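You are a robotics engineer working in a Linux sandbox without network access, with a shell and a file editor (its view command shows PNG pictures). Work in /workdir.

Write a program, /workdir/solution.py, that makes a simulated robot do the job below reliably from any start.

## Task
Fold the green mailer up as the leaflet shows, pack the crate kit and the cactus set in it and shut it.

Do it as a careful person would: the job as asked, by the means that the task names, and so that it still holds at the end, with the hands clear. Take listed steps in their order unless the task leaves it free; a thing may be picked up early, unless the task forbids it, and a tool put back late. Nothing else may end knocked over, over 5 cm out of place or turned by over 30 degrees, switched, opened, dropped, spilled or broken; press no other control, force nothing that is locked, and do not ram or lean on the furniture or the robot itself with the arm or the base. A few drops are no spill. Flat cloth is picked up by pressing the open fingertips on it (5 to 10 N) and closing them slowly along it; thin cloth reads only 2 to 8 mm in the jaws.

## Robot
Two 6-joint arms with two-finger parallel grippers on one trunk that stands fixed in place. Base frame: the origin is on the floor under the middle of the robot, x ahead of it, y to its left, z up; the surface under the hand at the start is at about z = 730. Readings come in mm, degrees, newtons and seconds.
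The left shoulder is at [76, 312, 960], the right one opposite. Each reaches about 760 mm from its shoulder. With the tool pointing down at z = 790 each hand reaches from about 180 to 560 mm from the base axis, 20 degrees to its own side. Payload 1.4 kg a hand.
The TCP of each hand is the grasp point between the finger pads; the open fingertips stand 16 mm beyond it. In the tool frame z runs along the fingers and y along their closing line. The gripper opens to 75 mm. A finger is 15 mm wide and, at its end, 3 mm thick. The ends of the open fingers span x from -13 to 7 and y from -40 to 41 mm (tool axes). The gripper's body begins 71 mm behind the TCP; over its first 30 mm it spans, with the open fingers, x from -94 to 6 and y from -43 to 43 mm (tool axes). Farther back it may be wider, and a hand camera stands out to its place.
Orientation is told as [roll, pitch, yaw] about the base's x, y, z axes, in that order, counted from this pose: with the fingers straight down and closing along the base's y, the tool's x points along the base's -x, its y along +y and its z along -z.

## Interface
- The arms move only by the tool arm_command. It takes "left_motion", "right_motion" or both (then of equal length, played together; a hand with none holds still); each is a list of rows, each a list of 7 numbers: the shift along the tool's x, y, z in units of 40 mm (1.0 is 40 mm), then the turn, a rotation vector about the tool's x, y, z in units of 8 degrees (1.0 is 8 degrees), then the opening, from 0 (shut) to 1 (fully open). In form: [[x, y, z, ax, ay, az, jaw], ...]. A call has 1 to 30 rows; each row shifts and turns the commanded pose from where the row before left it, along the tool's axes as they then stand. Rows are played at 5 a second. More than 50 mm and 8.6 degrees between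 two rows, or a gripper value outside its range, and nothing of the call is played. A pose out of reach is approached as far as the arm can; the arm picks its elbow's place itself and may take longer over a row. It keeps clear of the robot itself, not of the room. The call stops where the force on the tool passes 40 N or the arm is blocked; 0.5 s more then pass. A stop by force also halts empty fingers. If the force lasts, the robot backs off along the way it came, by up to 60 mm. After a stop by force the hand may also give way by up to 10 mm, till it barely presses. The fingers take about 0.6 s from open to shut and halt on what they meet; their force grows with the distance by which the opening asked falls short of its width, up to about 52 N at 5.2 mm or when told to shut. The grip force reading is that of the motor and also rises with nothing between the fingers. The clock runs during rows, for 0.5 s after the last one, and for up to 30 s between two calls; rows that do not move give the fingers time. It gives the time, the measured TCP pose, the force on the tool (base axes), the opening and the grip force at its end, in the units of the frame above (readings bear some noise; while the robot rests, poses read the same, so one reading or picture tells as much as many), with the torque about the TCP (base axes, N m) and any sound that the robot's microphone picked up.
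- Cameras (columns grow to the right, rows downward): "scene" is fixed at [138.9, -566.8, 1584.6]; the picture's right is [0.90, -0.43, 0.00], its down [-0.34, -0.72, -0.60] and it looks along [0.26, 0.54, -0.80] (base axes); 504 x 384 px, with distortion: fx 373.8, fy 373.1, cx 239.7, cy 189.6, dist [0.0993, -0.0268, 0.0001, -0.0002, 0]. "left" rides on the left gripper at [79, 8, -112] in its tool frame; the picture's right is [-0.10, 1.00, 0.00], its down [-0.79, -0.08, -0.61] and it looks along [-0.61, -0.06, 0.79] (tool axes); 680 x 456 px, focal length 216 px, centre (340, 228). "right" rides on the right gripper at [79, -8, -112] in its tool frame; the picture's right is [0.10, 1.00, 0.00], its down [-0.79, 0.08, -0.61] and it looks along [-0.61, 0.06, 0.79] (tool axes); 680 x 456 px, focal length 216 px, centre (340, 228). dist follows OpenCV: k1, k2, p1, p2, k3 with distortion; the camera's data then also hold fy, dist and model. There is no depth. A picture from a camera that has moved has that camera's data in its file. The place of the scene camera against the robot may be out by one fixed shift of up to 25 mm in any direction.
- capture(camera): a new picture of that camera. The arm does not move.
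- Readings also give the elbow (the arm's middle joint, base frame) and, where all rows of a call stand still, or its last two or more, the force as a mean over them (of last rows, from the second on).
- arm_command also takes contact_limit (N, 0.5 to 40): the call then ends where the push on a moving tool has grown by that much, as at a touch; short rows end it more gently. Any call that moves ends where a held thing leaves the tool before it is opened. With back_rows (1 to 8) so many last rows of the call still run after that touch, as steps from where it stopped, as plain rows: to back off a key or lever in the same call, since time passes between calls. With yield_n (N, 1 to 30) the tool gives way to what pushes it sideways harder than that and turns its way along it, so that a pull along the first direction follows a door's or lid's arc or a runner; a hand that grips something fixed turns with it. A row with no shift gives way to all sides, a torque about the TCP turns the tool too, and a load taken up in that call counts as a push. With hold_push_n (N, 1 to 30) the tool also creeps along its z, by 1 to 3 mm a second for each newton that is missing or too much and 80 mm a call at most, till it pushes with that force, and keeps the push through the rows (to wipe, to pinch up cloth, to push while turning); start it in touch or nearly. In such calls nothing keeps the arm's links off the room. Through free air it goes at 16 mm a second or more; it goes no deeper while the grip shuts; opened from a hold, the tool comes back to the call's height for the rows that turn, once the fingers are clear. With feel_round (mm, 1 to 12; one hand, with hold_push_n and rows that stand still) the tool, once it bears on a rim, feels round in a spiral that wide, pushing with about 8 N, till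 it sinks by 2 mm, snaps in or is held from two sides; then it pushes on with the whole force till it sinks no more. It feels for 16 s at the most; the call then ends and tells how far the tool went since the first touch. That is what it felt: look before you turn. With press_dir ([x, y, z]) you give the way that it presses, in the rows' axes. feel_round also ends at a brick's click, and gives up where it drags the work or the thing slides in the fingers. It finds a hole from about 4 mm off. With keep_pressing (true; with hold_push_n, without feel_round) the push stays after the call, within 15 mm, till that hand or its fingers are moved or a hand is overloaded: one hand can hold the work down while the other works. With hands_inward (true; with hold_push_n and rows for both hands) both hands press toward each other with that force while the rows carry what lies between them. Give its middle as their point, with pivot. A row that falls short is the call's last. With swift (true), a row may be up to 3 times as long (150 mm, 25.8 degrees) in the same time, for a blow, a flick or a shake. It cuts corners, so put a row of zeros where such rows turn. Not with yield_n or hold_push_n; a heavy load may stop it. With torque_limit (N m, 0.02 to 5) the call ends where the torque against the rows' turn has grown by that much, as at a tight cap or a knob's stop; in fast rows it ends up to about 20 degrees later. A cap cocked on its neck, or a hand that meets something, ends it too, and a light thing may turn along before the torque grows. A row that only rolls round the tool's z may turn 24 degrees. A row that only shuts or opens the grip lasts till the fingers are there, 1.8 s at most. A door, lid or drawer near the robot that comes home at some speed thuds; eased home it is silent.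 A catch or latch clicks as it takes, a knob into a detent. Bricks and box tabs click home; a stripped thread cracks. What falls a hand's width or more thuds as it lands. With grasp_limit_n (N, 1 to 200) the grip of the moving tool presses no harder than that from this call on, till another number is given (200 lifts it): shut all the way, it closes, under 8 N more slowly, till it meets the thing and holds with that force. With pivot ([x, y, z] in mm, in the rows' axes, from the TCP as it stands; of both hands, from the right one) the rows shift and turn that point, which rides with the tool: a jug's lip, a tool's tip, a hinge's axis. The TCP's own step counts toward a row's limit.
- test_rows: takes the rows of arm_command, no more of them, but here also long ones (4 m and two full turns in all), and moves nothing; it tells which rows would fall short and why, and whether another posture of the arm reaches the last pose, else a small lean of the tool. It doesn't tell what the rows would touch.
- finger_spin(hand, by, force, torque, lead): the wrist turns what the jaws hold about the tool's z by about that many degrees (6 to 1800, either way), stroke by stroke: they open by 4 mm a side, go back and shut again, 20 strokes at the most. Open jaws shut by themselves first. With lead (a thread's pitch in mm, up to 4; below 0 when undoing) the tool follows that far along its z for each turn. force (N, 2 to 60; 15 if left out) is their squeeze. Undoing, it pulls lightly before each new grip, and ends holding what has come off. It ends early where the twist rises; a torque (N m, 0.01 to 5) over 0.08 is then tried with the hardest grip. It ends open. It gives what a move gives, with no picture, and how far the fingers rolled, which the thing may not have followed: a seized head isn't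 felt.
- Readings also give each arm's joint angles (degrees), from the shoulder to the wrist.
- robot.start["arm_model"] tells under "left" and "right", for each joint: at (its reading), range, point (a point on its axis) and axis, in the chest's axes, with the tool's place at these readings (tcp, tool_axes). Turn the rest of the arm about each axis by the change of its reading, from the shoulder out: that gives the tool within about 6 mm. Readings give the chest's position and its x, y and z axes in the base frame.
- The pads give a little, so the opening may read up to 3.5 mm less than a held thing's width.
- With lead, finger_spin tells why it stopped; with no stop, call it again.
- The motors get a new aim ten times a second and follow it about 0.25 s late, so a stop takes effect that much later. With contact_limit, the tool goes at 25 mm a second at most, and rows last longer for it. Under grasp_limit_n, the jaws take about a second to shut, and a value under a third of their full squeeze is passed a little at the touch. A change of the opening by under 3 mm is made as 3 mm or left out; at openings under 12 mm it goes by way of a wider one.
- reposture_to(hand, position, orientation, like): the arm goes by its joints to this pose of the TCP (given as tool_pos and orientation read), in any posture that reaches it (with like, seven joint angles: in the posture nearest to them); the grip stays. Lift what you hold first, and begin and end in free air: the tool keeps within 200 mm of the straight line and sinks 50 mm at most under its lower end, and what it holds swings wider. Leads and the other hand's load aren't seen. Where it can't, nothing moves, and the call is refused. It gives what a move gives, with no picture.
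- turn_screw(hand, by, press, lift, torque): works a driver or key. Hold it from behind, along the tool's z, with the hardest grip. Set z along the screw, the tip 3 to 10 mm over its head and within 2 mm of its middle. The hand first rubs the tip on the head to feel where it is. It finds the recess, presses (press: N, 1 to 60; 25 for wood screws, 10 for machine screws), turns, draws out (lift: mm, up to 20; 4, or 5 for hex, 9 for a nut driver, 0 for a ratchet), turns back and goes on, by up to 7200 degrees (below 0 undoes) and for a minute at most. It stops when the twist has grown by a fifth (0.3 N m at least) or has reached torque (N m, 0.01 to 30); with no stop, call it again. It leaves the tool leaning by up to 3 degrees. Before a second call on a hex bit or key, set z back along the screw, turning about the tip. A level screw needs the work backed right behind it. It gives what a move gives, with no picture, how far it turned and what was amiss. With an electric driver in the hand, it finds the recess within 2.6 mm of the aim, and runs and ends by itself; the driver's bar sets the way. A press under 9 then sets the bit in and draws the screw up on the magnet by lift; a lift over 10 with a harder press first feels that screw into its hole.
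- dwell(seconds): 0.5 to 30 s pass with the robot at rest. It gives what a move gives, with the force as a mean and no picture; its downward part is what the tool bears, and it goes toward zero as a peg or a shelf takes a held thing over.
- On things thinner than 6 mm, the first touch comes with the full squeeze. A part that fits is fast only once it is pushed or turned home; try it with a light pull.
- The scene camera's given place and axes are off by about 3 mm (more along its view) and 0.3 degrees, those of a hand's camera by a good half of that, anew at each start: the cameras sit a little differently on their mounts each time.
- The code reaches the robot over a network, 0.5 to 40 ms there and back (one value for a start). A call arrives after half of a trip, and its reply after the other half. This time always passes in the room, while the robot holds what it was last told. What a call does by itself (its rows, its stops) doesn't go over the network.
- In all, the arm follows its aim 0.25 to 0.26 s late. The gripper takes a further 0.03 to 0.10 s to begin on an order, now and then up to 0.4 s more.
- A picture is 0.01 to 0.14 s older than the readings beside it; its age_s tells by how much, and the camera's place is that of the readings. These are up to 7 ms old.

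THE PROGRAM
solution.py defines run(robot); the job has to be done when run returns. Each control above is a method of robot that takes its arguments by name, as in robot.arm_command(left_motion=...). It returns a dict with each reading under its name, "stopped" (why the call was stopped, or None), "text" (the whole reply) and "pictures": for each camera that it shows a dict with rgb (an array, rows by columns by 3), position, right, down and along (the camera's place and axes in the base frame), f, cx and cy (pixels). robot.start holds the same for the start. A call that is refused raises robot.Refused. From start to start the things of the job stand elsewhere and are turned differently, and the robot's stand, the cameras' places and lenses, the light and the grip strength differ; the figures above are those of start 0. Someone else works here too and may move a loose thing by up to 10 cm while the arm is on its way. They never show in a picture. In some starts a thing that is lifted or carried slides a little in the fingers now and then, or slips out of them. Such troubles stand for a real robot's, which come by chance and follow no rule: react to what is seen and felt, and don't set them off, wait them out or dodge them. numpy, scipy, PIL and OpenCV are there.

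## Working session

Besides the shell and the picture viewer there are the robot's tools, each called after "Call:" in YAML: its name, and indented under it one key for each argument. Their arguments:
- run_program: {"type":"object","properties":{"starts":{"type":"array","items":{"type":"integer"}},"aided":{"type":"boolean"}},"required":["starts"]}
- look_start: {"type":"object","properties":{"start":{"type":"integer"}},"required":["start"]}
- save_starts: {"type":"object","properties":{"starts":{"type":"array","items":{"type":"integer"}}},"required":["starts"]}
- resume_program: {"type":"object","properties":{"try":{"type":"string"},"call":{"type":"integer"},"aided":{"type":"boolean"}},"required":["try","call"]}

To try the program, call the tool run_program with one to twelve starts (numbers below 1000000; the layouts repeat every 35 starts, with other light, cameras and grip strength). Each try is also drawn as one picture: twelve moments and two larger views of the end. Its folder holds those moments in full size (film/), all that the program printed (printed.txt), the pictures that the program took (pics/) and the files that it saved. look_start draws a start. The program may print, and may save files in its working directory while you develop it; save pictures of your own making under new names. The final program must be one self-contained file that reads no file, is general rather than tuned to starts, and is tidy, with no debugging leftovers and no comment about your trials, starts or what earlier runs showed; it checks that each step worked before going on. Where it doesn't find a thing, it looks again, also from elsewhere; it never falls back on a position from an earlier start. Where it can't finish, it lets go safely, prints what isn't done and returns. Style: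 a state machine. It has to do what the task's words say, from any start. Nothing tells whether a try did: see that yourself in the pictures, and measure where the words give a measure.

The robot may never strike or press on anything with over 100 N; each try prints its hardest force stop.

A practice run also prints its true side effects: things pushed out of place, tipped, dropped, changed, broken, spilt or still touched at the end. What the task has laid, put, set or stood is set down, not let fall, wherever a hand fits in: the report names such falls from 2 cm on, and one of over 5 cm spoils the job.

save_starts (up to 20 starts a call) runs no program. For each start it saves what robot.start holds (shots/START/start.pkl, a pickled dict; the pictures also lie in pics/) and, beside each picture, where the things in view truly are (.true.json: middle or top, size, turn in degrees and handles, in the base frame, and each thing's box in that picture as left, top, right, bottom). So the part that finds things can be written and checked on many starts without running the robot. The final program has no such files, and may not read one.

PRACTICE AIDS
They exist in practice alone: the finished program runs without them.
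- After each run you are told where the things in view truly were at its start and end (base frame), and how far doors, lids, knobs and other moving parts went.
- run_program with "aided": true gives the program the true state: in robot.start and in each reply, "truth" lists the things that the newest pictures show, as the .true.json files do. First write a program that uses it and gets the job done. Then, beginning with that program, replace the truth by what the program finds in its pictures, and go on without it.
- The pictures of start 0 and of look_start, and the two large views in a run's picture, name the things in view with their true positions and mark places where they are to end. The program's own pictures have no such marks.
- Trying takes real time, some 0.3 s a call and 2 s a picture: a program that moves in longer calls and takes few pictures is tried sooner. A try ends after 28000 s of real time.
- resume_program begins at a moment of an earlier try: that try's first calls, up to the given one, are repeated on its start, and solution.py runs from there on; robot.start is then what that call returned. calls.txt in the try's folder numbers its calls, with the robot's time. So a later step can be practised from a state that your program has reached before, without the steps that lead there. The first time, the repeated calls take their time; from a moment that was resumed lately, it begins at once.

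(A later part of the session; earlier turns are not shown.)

View /workdir/tmp/a.png

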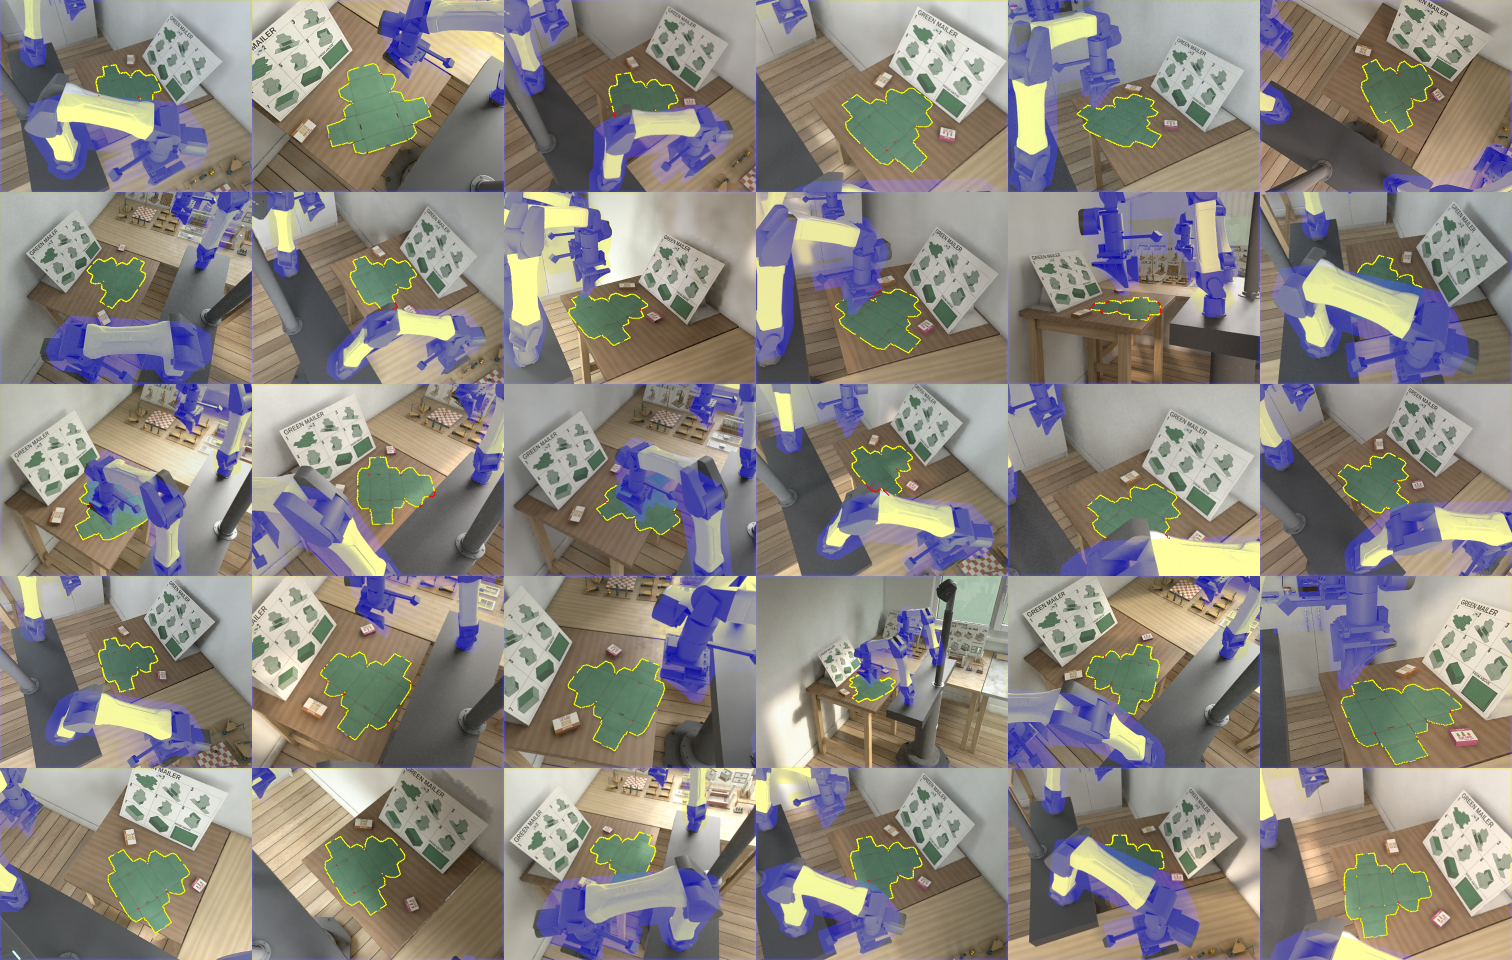

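```bash
cd /workdir; ls src; wc -l src/*; cat src/a_core.py
```

```text
a_core.py
b_view.py
b_view_old.py
base0.py
c_model.py
dev.py
e1.py
e2.py
e3.py
e4.py
kin0.py
  336 src/a_core.py
   82 src/b_view.py
  142 src/b_view_old.py
   33 src/base0.py
  213 src/c_model.py
  133 src/dev.py
   59 src/e1.py
   35 src/e2.py
    6 src/e3.py
   15 src/e4.py
   33 src/kin0.py
 1087 total
"""Folds a roll-end mailer, packs two small boxes in it and shuts it."""
import cv2
import numpy as np
from scipy.optimize import least_squares

# ---------------------------------------------------------------- geometry
TABLE_Z = 730.0
TIP = 16.0  # the fingertips stand this far beyond the TCP
DOWN = np.diag([-1.0, 1.0, -1.0])
EX, EY, EZ = np.eye(3)
HANDS = ("left", "right")


class Trouble(Exception):
    """A step that did not work."""


def vec(*a):
    return np.array(a, float)


def unit(v):
    v = np.asarray(v, float)
    return v / np.linalg.norm(v)


def rotv(v):
    """Rotation matrix of a rotation vector in radians."""
    return cv2.Rodrigues(np.asarray(v, float))[0]


def logm(R):
    return cv2.Rodrigues(np.ascontiguousarray(R))[0].ravel()


def turn(axis, deg):
    return rotv(np.asarray(axis, float) * np.radians(deg))


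def from_rpy(r, p, y):
    return turn(EZ, y) @ turn(EY, p) @ turn(EX, r) @ DOWN


def wrap(deg):
    return (deg + 180.0) % 360.0 - 180.0


def tool_frame(along, back):
    """Tool axes: fingers along `along`, the camera's side toward `back`."""
    z = unit(along)
    x = unit(np.asarray(back, float) - z * (z @ back))
    return np.column_stack([x, np.cross(z, x), z])


# ---------------------------------------------------------------- one arm
JOINTS = [0, 1, 3, 4, 5, 6]
GAIN = vec(80, 80, 80, 10, 10, 10)  # N m per radian
LAG = vec(0.2, 0.6, 0.35, 0.25, 0.35, 0.3)  # degrees that friction holds a joint back
# calibration: joint offsets, camera shift and turn, sag under weight, backlash
CAL_MEAN = np.r_[np.zeros(12), 0, 0.03, 0.08, 0.35, 0.1, 0, -0.12, np.zeros(5)]
CAL_SPREAD = np.r_[[2.0] * 6, [1.5] * 3, [0.2] * 3, 0.01, 0.03, 0.06, 0.2, 0.2, 0.01, [0.08] * 6]


class Arm:
    """Kinematics of one arm, with the difference between read and true pose."""

    def __init__(self, start, side):
        model = start["arm_model"][side]
        chest = np.array(start["chest position"], float)
        self.side = side
        self.sign = 1 if side == "left" else -1
        self.q0 = np.array(model["at"])[JOINTS]
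        self.limits = np.array(model["range"])[JOINTS]
        self.points = np.array(model["point"])[JOINTS] + chest
        self.axes = np.array([unit(a) for a in np.array(model["axis"])[JOINTS]])
        self.tcp0 = np.array(model["tcp"]) + chest
        u, _, vt = np.linalg.svd(np.array(model["tool_axes"]).T)
        self.rot0 = u @ vt
        self.cal = CAL_MEAN.copy()
        self.way = np.zeros(6)  # the way that each joint last went
        self.lag = np.array([-LAG, LAG])
        self.jaw = 1.0
        self.q = self.q0.copy()
        self.read(start)
        self.sync()

    def chain(self, q):
        R, t = np.eye(3), np.zeros(3)
        points, axes = np.zeros((6, 3)), np.zeros((6, 3))
        for i in range(6):
            points[i], axes[i] = R @ self.points[i] + t, R @ self.axes[i]
            step = rotv(self.axes[i] * np.radians(q[i] - self.q0[i]))
            t = t + R @ (self.points[i] - step @ self.points[i])
            R = R @ step
        return R @ self.tcp0 + t, R @ self.rot0, points, axes

    def fk(self, q):
        return self.chain(q)[:2]

    def ik(self, p, R, q=None):
        """Joint angles for a TCP pose, or None."""
        if q is None:
            d = p - self.points[0]
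            q = vec(-self.sign * np.degrees(np.arctan2(d[1], d[0])), 45, 70, 50, 90, 0)
            Rq = self.fk(q)[1]
            q[5] = self.sign * np.degrees(np.arctan2(R[:, 0] @ Rq[:, 1], R[:, 0] @ Rq[:, 0])) * (Rq[:, 2] @ self.chain(q)[3][5]) * self.sign
        q = np.array(q, float)
        for _ in range(40):
            pc, Rc, points, axes = self.chain(q)
            err = np.r_[p - pc, 200 * logm(R @ Rc.T)]
            if np.abs(err).max() < 0.02:
                return q
            jac = np.vstack([np.cross(axes, pc - points).T, 200 * axes.T])
            dq = np.degrees(np.linalg.solve(jac.T @ jac + 25 * np.eye(6), jac.T @ err))
            q = q + dq * min(1.0, 25 / np.abs(dq).max())
        return None

    def margin(self, q):
        """Degrees from the nearest joint limit."""
        if q is None:
            return -99.0
        return min((q - self.limits[:, 0]).min(), (self.limits[:, 1] - q).min())

    def weight_torque(self, q):
        p, R, pts, axes = self.chain(q)
        middles = [(pts[1] + pts[2]) / 2, (pts[2] + pts[3]) / 2, pts[4], p - R @ vec(40, 0, 110)]
        torque = np.zeros(6)
        for middle, kg, n in zip(middles, (1.3, 1.0, 0.8, 0.7), (2, 3, 4, 6)):
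            d = middle - pts[:n]
            torque[:n] += 0.0098 * kg * (d[:, 0] * axes[:n, 1] - d[:, 1] * axes[:n, 0])
        return torque

    def slack(self, q, way, cal=None, torque=None):
        """True minus read joint angles."""
        cal = self.cal if cal is None else cal
        torque = self.weight_torque(q) if torque is None else torque
        return cal[:6] + cal[12:18] * torque + cal[18:24] * way

    def read(self, reply):
        s = self.side
        self.read_pose = np.array(reply[s + "_tool_pos"], float), from_rpy(*reply[s + "_orientation"])
        rough = np.array(reply[s + "_joint angles"], float)[JOINTS]
        fine = self.ik(*self.read_pose, rough)
        self.q = rough if fine is None else (rough + fine) / 2
        self.gap = reply[s + "_finger_gap"]
        self.force = np.array(reply[s + "_wrist_force"], float)

    def sync(self):
        """Takes the commanded pose to be where the arm is."""
        self.cmd = self.read_pose
        self.q_cmd = self.q.copy()
        self.q_aim = self.q.copy()
        self.push = np.zeros(4)

    def pose(self):
        """True place of the fingertips and the tool's axes."""
        return self.pose_at(self.q)

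    def pose_at(self, q):
        p, R = self.fk(q + self.slack(q, self.way))
        return p + TIP * R[:, 2], R

    def aim(self):
        return self.pose_at(self.q_aim)

    def hulls(self, whole):
        """Corner points of convex pieces that enclose the hand, or the whole arm."""
        tip, R = self.pose()

        def slab(x0, x1, y0, y1, z):
            return [tip + R @ vec(x, y, -z) for x in (x0, x1) for y in (y0, y1)]

        half = self.gap / 2
        out = [slab(-96, 8, -46, 46, 85) + slab(-96, 8, -46, 46, 120), slab(-80, -8, -36, 36, 120) + slab(-80, -8, -36, 36, 175)]
        for s in (-1, 1):
            knee = slab(-28, 7, s * half, s * (half + 13), 35)
            out += [slab(-8, 7, s * half, s * (half + 4), -1) + knee, knee + slab(-90, 7, s * half * 0.3, s * (half * 0.3 + 34), 85)]
        if whole:
            out.append(slab(-20, 102, -24, 24, 112) + slab(-20, 102, -24, 24, 160))
            joints = self.chain(self.q + self.cal[:6])[2]
            ball = 55 * np.vstack([np.eye(3), -np.eye(3), np.mgrid[-1:2:2, -1:2:2, -1:2:2].reshape(3, -1).T * 0.58])
            out += [np.vstack([a + ball, b + ball]) for a, b in zip(joints, joints[1:])]
        return [np.array(points) for points in out]

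    def solve(self, tip, R, q=None):
        """Joint readings at which the fingertips truly have this pose, or None."""
        q = self.ik(tip - TIP * R[:, 2], R, q)
        if q is None:
            return None
        return q - self.slack(q - self.slack(q, self.way), self.way)

    def reach(self, tip, R):
        return self.margin(self.solve(tip, R))

    def row(self, q, push, jaw, assist=1.0):
        """The next row: aims at joint angles q, ahead of friction, pushing with `push` newtons."""
        self.way = np.clip(self.way + (q - self.q_aim) / 0.1, -1, 1)
        self.q_aim, self.push, self.jaw = q, push, jaw
        lag = self.lag.mean(0) + assist * self.way * (self.lag[1] - self.lag[0]) / 2
        return self.row_to(q + lag + self.wind_up(q, push))

    def wind_up(self, q, push):
        if not push.any():
            return np.zeros(6)
        p, R, points, axes = self.chain(q)
        spot = p + TIP * R[:, 2] + push[3] * R[:, 1]
        return np.degrees(np.cross(axes, spot - points) @ push[:3] / 1000 / GAIN)

    def row_to(self, q_cmd):
        q_cmd = np.clip(q_cmd, self.limits[:, 0] + 0.5, self.limits[:, 1] - 0.5)
        p0, R0 = self.cmd
        p, R = self.fk(q_cmd)
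        shift, spin = R0.T @ (p - p0), np.degrees(logm(R0.T @ R))
        share = min(1.0, 49 / max(np.linalg.norm(shift), 1e-9), 8.5 / max(np.linalg.norm(spin), 1e-9))
        shift, spin = shift * share, spin * share
        self.cmd = p0 + R0 @ shift, R0 @ rotv(np.radians(spin))
        self.q_cmd = q_cmd
        return [float(x) for x in (*(shift / 40), *(spin / 8), self.jaw)]

    def learn_lag(self):
        """At rest in free air: notes how far each joint stays behind its command."""
        seen = self.q_cmd - self.q
        for j in range(6):
            if abs(self.way[j]) > 0.99 and abs(self.q_aim[j] - self.q[j]) < 0.8:
                k = int(self.way[j] > 0)
                self.lag[k, j] += 0.3 * (seen[j] - self.lag[k, j])

    def mend_row(self):
        """A row that takes out what is left between aim and reading."""
        err = self.q_aim - self.q
        q_cmd = self.q_cmd.copy()
        for j in np.flatnonzero(np.abs(err) > vec(0.06, 0.06, 0.07, 0.12, 0.15, 0.3)):
            way = np.sign(err[j])
            mid, half = self.lag[:, j].mean(), (self.lag[1, j] - self.lag[0, j]) / 2
            if way * (self.q_cmd[j] - self.q[j] - mid) > 0.5 * half:
                q_cmd[j] += err[j]
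            else:
                q_cmd[j] = self.q_aim[j] + mid + 0.9 * way * half
            self.way[j] = way
        return self.row_to(q_cmd)


class Way:
    """A waypoint: fingertips' place, tool axes, and how to get there."""

    def __init__(self, tip=None, R=None, jaw=None, push=None, speed=30.0, rows=1, joints=False):
        self.tip, self.R, self.jaw, self.push = tip, R, jaw, push
        self.speed, self.rows, self.joints = speed, rows, joints


# ---------------------------------------------------------------- both arms
class Rig:
    """Plays waypoints on both arms."""

    def __init__(self, robot):
        self.robot = robot
        self.reply = robot.start
        self.arm = {side: Arm(robot.start, side) for side in HANDS}
        self.sounds = []

    def plan(self, arm, ways):
        """Joint angles, push and opening for each row of a list of waypoints."""
        steps = []
        q, push, jaw = arm.q_aim, arm.push, arm.jaw
        tip, R = arm.aim()
        for way in ways:
            tip1 = tip if way.tip is None else np.asarray(way.tip, float)
            R1 = R if way.R is None else way.R
            push1 = push if way.push is None else np.r_[way.push, 0.0][:4]
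            jaw1 = jaw if way.jaw is None else way.jaw
            spin = logm(R.T @ R1)
            n = max(way.rows, np.linalg.norm(tip1 - tip) / way.speed,
                    np.degrees(np.linalg.norm(spin)) / min(7.0, way.speed * 0.6))
            q_from, q_to = q, arm.solve(tip1, R1) if way.joints else None
            if way.joints:
                if arm.margin(q_to) < 1:
                    raise Trouble("the %s hand cannot reach %s" % (arm.side, np.round(tip1)))
                poses = [arm.fk(q + (q_to - q) * k / 8) for k in range(9)]
                n = max([n] + [8 * max(np.linalg.norm(b[0] - a[0]) / way.speed,
                                       np.degrees(np.linalg.norm(logm(a[1].T @ b[1]))) / 7)
                               for a, b in zip(poses, poses[1:])])
            n = int(np.ceil(n - 1e-6))
            for k in range(1, n + 1):
                s = k / n
                if way.joints:
                    q = q_from + (q_to - q_from) * s
                elif way.tip is not None or way.R is not None:
                    q = arm.solve(tip + (tip1 - tip) * s, R @ rotv(spin * s), q)
                    if arm.margin(q) < 0.5:
                        raise Trouble("the %s hand cannot reach %s" % (arm.side, np.round(tip1)))
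                steps.append((q, push + (push1 - push) * s, jaw + (jaw1 - jaw) * s))
            tip, R, push, jaw = tip1, R1, push1, jaw1
        return steps

    def send(self, rows, **options):
        reply = self.robot.arm_command(**{side + "_motion": r for side, r in rows.items()}, **options)
        self.reply = reply
        for arm in self.arm.values():
            arm.read(reply)
        self.sounds += [line for line in reply["text"].split("\n") if "sound" in line or "click" in line]
        short = [key + ": " + str(reply[key]) for key in reply if "reach" in key]
        if reply["stopped"] or short:
            for side in rows:
                self.arm[side].sync()
            raise Trouble("a move was cut short: %s" % (reply["stopped"] or short[0]))

    def move(self, left=(), right=(), free=False, **options):
        """Plays the waypoints; `free` says that the hands end in free air."""
        plans = {side: self.plan(self.arm[side], ways) for side, ways in zip(HANDS, (left, right)) if ways}
        total = max(len(p) for p in plans.values())
        for first in range(0, total, 30):
            count = min(30, total - first)
            rows = {}
            for side, steps in plans.items():
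                arm = self.arm[side]
                if first < len(steps):
                    part = [arm.row(*step) for step in steps[first:first + count]]
                    rows[side] = part + [[0.0] * 6 + [arm.jaw]] * (count - len(part))
            self.send(rows, **options)
        if free:
            for side in plans:
                self.arm[side].learn_lag()

    def go(self, side, *ways, **options):
        self.move(**{side: ways}, **options)

    def settle(self, *sides, within=0.8, tries=3):
        """In free air: corrects until the fingertips are where they were aimed."""
        for _ in range(tries):
            off = [s for s in sides if np.linalg.norm(self.arm[s].pose()[0] - self.arm[s].aim()[0]) > within]
            if not off:
                return
            self.send({s: [self.arm[s].mend_row()] for s in off})

    def look(self, name):
        return View(name, self.robot.capture(camera=name)["pictures"][name], self.arm)
```

```bash
cd /workdir; cat src/b_view.py src/c_model.py
```

```text
# ---------------------------------------------------------------- pictures
class View:
    """A picture with its camera; a hand's camera is placed by the arm's calibration."""

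    def __init__(self, name, picture, arms):
        self.name = name
        self.rgb = np.asarray(picture["rgb"])
        self.f = vec(picture["f"], picture.get("fy", picture["f"]))
        self.centre = vec(picture["cx"], picture["cy"])
        self.dist = np.asarray(picture.get("dist", np.zeros(5)), float)
        u, _, vt = np.linalg.svd(np.column_stack([picture[k] for k in ("right", "down", "along")]))
        self.R, self.p = u @ vt, np.array(picture["position"], float)
        self.arm = arm = arms.get(name)
        if arm is not None:
            tcp, tool = arm.read_pose
            self.mount = tool.T @ self.R, tool.T @ (self.p - tcp)
            self.q, self.way = arm.q.copy(), arm.way.copy()
            self.torque = arm.weight_torque(self.q)
            self.R, self.p = self.placed(arm.cal)
        self.free = self.unhidden(arms)
        f = self.rgb.astype(np.float32)
        self.green = cv2.GaussianBlur((f[..., 1] - f[..., 0]) / (f.sum(-1) + 20), (0, 0), 0.7)
        self.mix = f[..., 1] - 0.85 * f[..., 0]

    def placed(self, cal):
        tcp, tool = self.arm.fk(self.q + self.arm.slack(self.q, self.way, cal, self.torque))
        return tool @ rotv(np.radians(cal[9:12])) @ self.mount[0], tcp + tool @ (self.mount[1] + cal[6:9])

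    def unhidden(self, arms):
        """1 where the robot itself does not hide the scene."""
        mask = np.ones(self.rgb.shape[:2], np.uint8)
        for arm in arms.values():
            for hull in arm.hulls(whole=arm is not self.arm):
                hull = hull[(hull - self.p) @ self.R[:, 2] > 8]
                if len(hull) > 2:
                    uv = np.clip(self.project(hull), -3000, 3000).astype(np.int32)
                    cv2.fillConvexPoly(mask, cv2.convexHull(uv), 0)
        return cv2.erode(mask, np.ones((7, 7), np.uint8), borderValue=0).astype(np.float32)

    def project(self, points, R=None, p=None):
        c = (points - (self.p if p is None else p)) @ (self.R if R is None else R)
        xy = c[..., :2] / np.maximum(c[..., 2:], 1.0)
        if self.dist.any():
            r2 = np.minimum((xy * xy).sum(-1, keepdims=True), 2.0)
            xy = xy * (1 + self.dist[0] * r2 + self.dist[1] * r2 * r2)
        return xy * self.f + self.centre

    def rays(self, uv):
        seen = xy = (uv - self.centre) / self.f
        for _ in range(4 * self.dist.any()):
            r2 = np.minimum((xy * xy).sum(-1, keepdims=True), 2.0)
            xy = seen / (1 + self.dist[0] * r2 + self.dist[1] * r2 * r2)
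        return np.concatenate([xy, np.ones_like(xy[..., :1])], -1) @ self.R.T

    def on_plane(self, uv, z):
        rays = self.rays(uv)
        return self.p + rays * ((z - self.p[2]) / np.minimum(rays[..., 2:], -1e-3))

    def edges(self, uv, normal, reach):
        """Pixels along each normal to where the green ends, and whether it does."""
        s = np.arange(-reach - 3, reach + 3.01, 0.5)
        line = uv[:, None] + s[None, :, None] * normal[:, None]
        g = sample(self.green, line)
        before, after = g[:, :-12], np.minimum.reduce([g[:, k:len(s) - 12 + k] for k in (8, 10, 12)])
        valid = (before > GREEN) & (after < 0.45 * before) & (sample(self.free, line)[:, 6:-6] > 0.99)
        score = valid * (g[:, 4:-8] - g[:, 8:-4]) * (1 - 0.4 * np.abs(s[6:-6]) / reach)
        k, rows = score.argmax(1), np.arange(len(uv))[:, None]
        window = sample(self.mix, line)[rows, k[:, None] + np.arange(13)]
        window[:, 6:] = np.minimum.accumulate(window[:, 6:], axis=1)
        share = (window - window[:, -1:]) / np.maximum(window[:, :1] - window[:, -1:], 1e-3)
        return s[k] + 0.5 * (np.clip(share, 0, 1).sum(1) - 0.5), score.max(1) > 0.02


GREEN = 0.05  # the least green index of the card


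def sample(image, uv):
    flat = np.clip(uv, -9, 9999).astype(np.float32).reshape(-1, 2)
    rows = np.pad(flat, ((0, -len(flat) % 1000 or 1000), (0, 0))).reshape(-1, 1000, 2)
    return cv2.remap(image, rows, None, cv2.INTER_LINEAR).ravel()[:len(flat)].reshape(uv.shape[:-1])


# ---------------------------------------------------------------- the mailer
# Box axes: u along the long side, v toward the lid, w up; the origin lies under the middle of the base.
CARD = 3.0
HALF_U, HALF_V = 83.2, 48.6  # the base's creases
EAR_U, WING_U = 80.0, 72.0
TOP_U, INNER_U, END_U = 141.3, 148.1, 204.5
FRONT_V, LID_V, TUCK_V, TIP_V = 106.0, 106.7, 200.3, 252.4
SIGN = {"left": -1, "right": 1}
OTHER = {"left": "right", "right": "left"}


def mirrored(half, flip):
    return half + [(u * flip[0], v * flip[1]) for u, v in half[::-1]]


def cut_pattern():
    """Each panel's parent, the way it lies from its crease, the crease's distance, and its outline."""
    tuck = [(67.5, TUCK_V), (67.5, 232.4), (64.8, 242.4), (57.5, 249.7), (47.5, TIP_V)]
    ear = [(EAR_U, 51.5), (120.5, 51.5), (124.8, 55.5), (124.8, 88), (99.5, 103), (EAR_U, 104)]
    wing = [(WING_U, 108.7), (82, 111), (92, 116.4), (100, 122.7), (109.5, 133), (121.2, 149), (121.2, 176.7),
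            (WING_U, 194)]
    panels = {
        "base": (None, (0, 0), 0, mirrored([(HALF_U, -HALF_V), (HALF_U, HALF_V)], (-1, 1))),
        "front": ("base", (0, -1), HALF_V, mirrored([(EAR_U, -HALF_V), (EAR_U, -FRONT_V)], (-1, 1))),
        "back": ("base", (0, 1), HALF_V, mirrored([(EAR_U, HALF_V), (EAR_U, LID_V)], (-1, 1))),
        "lid": ("back", (0, 1), LID_V, mirrored([(WING_U, LID_V), (WING_U, TUCK_V)], (-1, 1))),
        "tuck": ("lid", (0, 1), TUCK_V, mirrored(tuck, (-1, 1))),
    }
    for side, s in SIGN.items():
        for name, parent, crease, outline in (
                ("front ear", "front", EAR_U, [(u, -v) for u, v in ear]),
                ("back ear", "back", EAR_U, ear),
                ("wing", "lid", WING_U, wing),
                ("outer", "base", HALF_U, mirrored([(HALF_U, 49.8), (TOP_U, 49.8)], (1, -1))),
                ("top", side + " outer", TOP_U, mirrored([(TOP_U, 45.9), (INNER_U, 45.5)], (1, -1))),
                ("inner", side + " top", INNER_U, mirrored([(INNER_U, 45.5), (END_U, 42.6)], (1, -1)))):
            panels[side + " " + name] = (parent, (s, 0), crease, [(s * u, v) for u, v in outline])
    return panels


class Panel:
    """One flat piece of the blank, in the axes of the unfolded blank."""

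    def __init__(self, name, parent, way, crease, outline):
        self.name, self.parent = name, parent
        self.way = vec(*way, 0)
        self.hinge, self.axis = self.way * crease + EZ * CARD / 2, np.cross(self.way, EZ)
        self.corners = np.array(outline, float)
        self.sides = np.roll(self.corners, -1, 0) - self.corners
        self.normals = np.array([unit([d[1], -d[0]]) for d in self.sides])
        self.normals *= np.sign(self.normals[0] @ (self.corners[0] - self.corners.mean(0)))
        self.offsets = (self.normals * self.corners).sum(1)

    def holds(self, uv):
        return (uv @ self.normals.T < self.offsets).all(-1)

    def rim(self, panels):
        """Points along the outline, their outward normals, and whether the card is cut there."""
        rows = []
        for a, d, n in zip(self.corners, self.sides, self.normals):
            count = max(1, int(np.linalg.norm(d) / 4))
            rows += [[*(a + d * (k + 0.5) / count), 0, *n, 0] for k in range(count)]
        points, normals = np.array(rows)[:, :3], np.array(rows)[:, 3:]
        cut = ~np.any([p.holds((points + 0.8 * normals)[:, :2]) for p in panels], axis=0)
        plain = ~cut | (np.abs(points[:, :2]).min(1) > 12)  # all but the thumb notch and the tabs
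        return points[plain], normals[plain], cut[plain]


PANELS = {name: Panel(name, *data) for name, data in cut_pattern().items()}
RIMS = {name: panel.rim(PANELS.values()) for name, panel in PANELS.items()}


def lineage(name):
    return [name] + lineage(PANELS[name].parent) if PANELS[name].parent else []


class Mailer:
    """Where the mailer lies and how far each crease is folded."""

    def __init__(self, place, angles=None):
        self.place = np.array(place, float)
        self.angle = dict(angles or {name: 0.0 for name in PANELS})

    @property
    def R(self):
        return turn(EZ, self.place[2])

    def at(self, *uvw):
        return vec(*self.place[:2], TABLE_Z) + self.R @ vec(*uvw)

    def toward(self, *uvw):
        return self.R @ vec(*uvw)

    def local(self, point):
        return (point - self.at(0, 0, 0)) @ self.R

    def frames(self):
        out = {"base": (self.R, self.at(0, 0, 0))}
        for name, panel in PANELS.items():
            if panel.parent:
                R, p = out[panel.parent]
                fold = turn(panel.axis, self.angle[name])
                out[name] = R @ fold, p + R @ (panel.hinge - fold @ panel.hinge)
        return out

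    def depth(self, frames, origin, rays, levels):
        """How far along each ray the first panel is met."""
        nearest = np.full(len(rays), np.inf)
        for name, (R, p) in frames.items():
            o, d = (origin - p) @ R, rays @ R
            for w in levels:
                t = (w - o[2]) / (d[:, 2] + 1e-12)
                met = (t > 0) & (t < nearest) & PANELS[name].holds(o[:2] + t[:, None] * d[:, :2])
                nearest[met] = t[met]
        return nearest

    def outline(self, view, names=PANELS):
        """The rim points where green should end in this picture: panel, point, pixel, normal."""
        frames, parts = self.frames(), []
        for name in names:
            (R, p), (points, normals, cut) = frames[name], RIMS[name]
            face = CARD if (view.p - p) @ R[:, 2] > CARD / 2 else 0.0
            near, far = ((points + EZ * w) @ R.T + p for w in (face, CARD - face))
            parts.append((np.full(len(cut), list(PANELS).index(name)), near, far, normals @ R.T,
                          np.cross(normals, EZ) @ R.T, cut))
        owner, near, far, out, along, cut = (np.concatenate(x) for x in zip(*parts))
        uv = view.project(near)
        n = (view.project(near + along) - uv)[:, ::-1] * (1, -1)
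        n /= np.linalg.norm(n, axis=1)[:, None] + 1e-9
        n *= np.sign(((view.project(near + out) - uv) * n).sum(1))[:, None]
        band = ((view.project(far) - uv) * n).sum(1)
        thick = ~cut & (band > 0)  # a fold's back is green as well
        near[thick], uv[thick] = far[thick], view.project(far[thick])
        z = (near - view.p) @ view.R[:, 2]
        ok = (z > 20) & (sample(view.free, uv) > 0.99)
        owner, near, uv, n, band, cut, z = (x[ok] for x in (owner, near, uv, n, band, cut, z))
        ok = self.depth(frames, view.p, view.rays(uv), [CARD / 2]) > z - 4
        inside, close, beyond = (np.isfinite(self.depth(frames, view.p, view.rays(uv + k * n), [0.0, CARD]))
                                 for k in (-3.5, 2.0, 4.5))
        ok &= inside & ((cut & (band > 1.6)) | ~(close | beyond))
        return owner[ok], near[ok], uv[ok], n[ok]

    def matches(self, view, reach, names=PANELS):
        owner, points, uv, n = self.outline(view, names)
        off, found = view.edges(uv, n, reach)
        return owner, points, uv + off[:, None] * n, n, np.where(found, off, np.inf)

    def fit(self, views, loose=(), shift=10.0, reaches=(12, 8, 5, 3, 2)):
        """Moves the place and the `loose` creases onto the pictures' edges; gives the share that fits."""
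        loose = list(loose)
        spread = np.r_[shift, shift, shift / 3, [12.0] * len(loose)]
        first = np.r_[self.place, [self.angle[k] for k in loose]]
        moves = np.array([[k in lineage(name) for k in loose] for name in PANELS], bool)
        x = first.copy()
        for reach in reaches:
            frames, rows, errors = self.frames(), [], []
            for view in views:
                owner, points, target, n, off = self.matches(view, reach)
                pulls = [np.tile(EX, (len(n), 1)), np.tile(EY, (len(n), 1)),
                         np.cross(EZ, points - self.at(0, 0, 0)) * np.radians(1)]
                for i, k in enumerate(loose):
                    (R, p), panel = frames[k], PANELS[k]
                    pulls.append(np.cross(R @ panel.axis, points - R @ panel.hinge - p)
                                 * np.radians(1) * moves[owner, i, None])
                uv = view.project(points)
                rows.append(np.column_stack([((view.project(points + d) - uv) * n).sum(1) for d in pulls]))
                errors.append(off)
            off = np.concatenate(errors)
            jac, err, step = np.vstack(rows)[np.isfinite(off)], off[np.isfinite(off)], np.zeros(len(x))
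            for _ in range(6):
                weight = 0.2 / (1 + ((err - jac @ step) / max(0.7, reach / 4)) ** 2)
                normal = jac.T @ (jac * weight[:, None]) + np.diag(spread ** -2.0)
                step = np.linalg.solve(normal, jac.T @ (err * weight) + (first - x) / spread ** 2)
            x = x + step
            self.place = x[:3].copy()
            self.angle.update(zip(loose, x[3:]))
        return (np.abs(err - jac @ step) < 1.5).sum() / max(len(off), 40)

    def scan(self, views, name, low, high):
        """Tries one crease's angles; keeps the best and gives how many rim points speak for it."""
        names = [k for k in PANELS if name in lineage(k)]
        angles, scores = np.arange(low, high + 0.1, 2.0), []
        for angle in angles:
            self.angle[name] = angle
            off = np.concatenate([self.matches(view, 3, names)[4] for view in views])
            scores.append((1.4 * np.exp(-off ** 2 / 6) - 0.4).sum())
        self.angle[name] = angles[np.argmax(scores)]
        return max(scores)

    def cover(self, views, places):
        """For each place: how well the mailer's shape covers green and leaves the rest free."""
        own = Mailer((0, 0, 0), self.angle).frames()
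        grid = np.mgrid[-208:209:13, -104:254:13].reshape(2, -1).T + 0.1
        body = np.vstack([np.pad(grid[PANELS[name].holds(grid)], ((0, 0), (0, 1))) @ R.T + p + R[:, 2] * CARD / 2
                          for name, (R, p) in own.items()])
        c, s = np.cos(np.radians(places[:, 2:])), np.sin(np.radians(places[:, 2:]))
        points = np.stack([places[:, :1] + c * body[:, 0] - s * body[:, 1],
                           places[:, 1:2] + s * body[:, 0] + c * body[:, 1], 0 * c + body[:, 2]], -1)
        return sum(sample(np.clip((view.green - GREEN) * 40, -1, 1) * view.free, view.project(points)).mean(1)
                   for view in views)

    def search(self, views, span, spin):
        """Looks for the mailer within `span` mm and `spin` degrees of its last place."""
        step = max(span / 12, 4.0)
        while step > 2:
            ks, turns = np.arange(-span, span + 1, step), np.arange(-spin, spin + 0.1, step / 2)
            places = self.place + np.stack(np.meshgrid(ks, ks, turns), -1).reshape(-1, 3)
            scores = np.concatenate([self.cover(views, part) for part in np.array_split(places, len(places) // 2000 + 1)])
            self.place = places[scores.argmax()]
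            span, spin, step = step * 1.5, step * 0.75, step / 2.5
        return scores.max()
```

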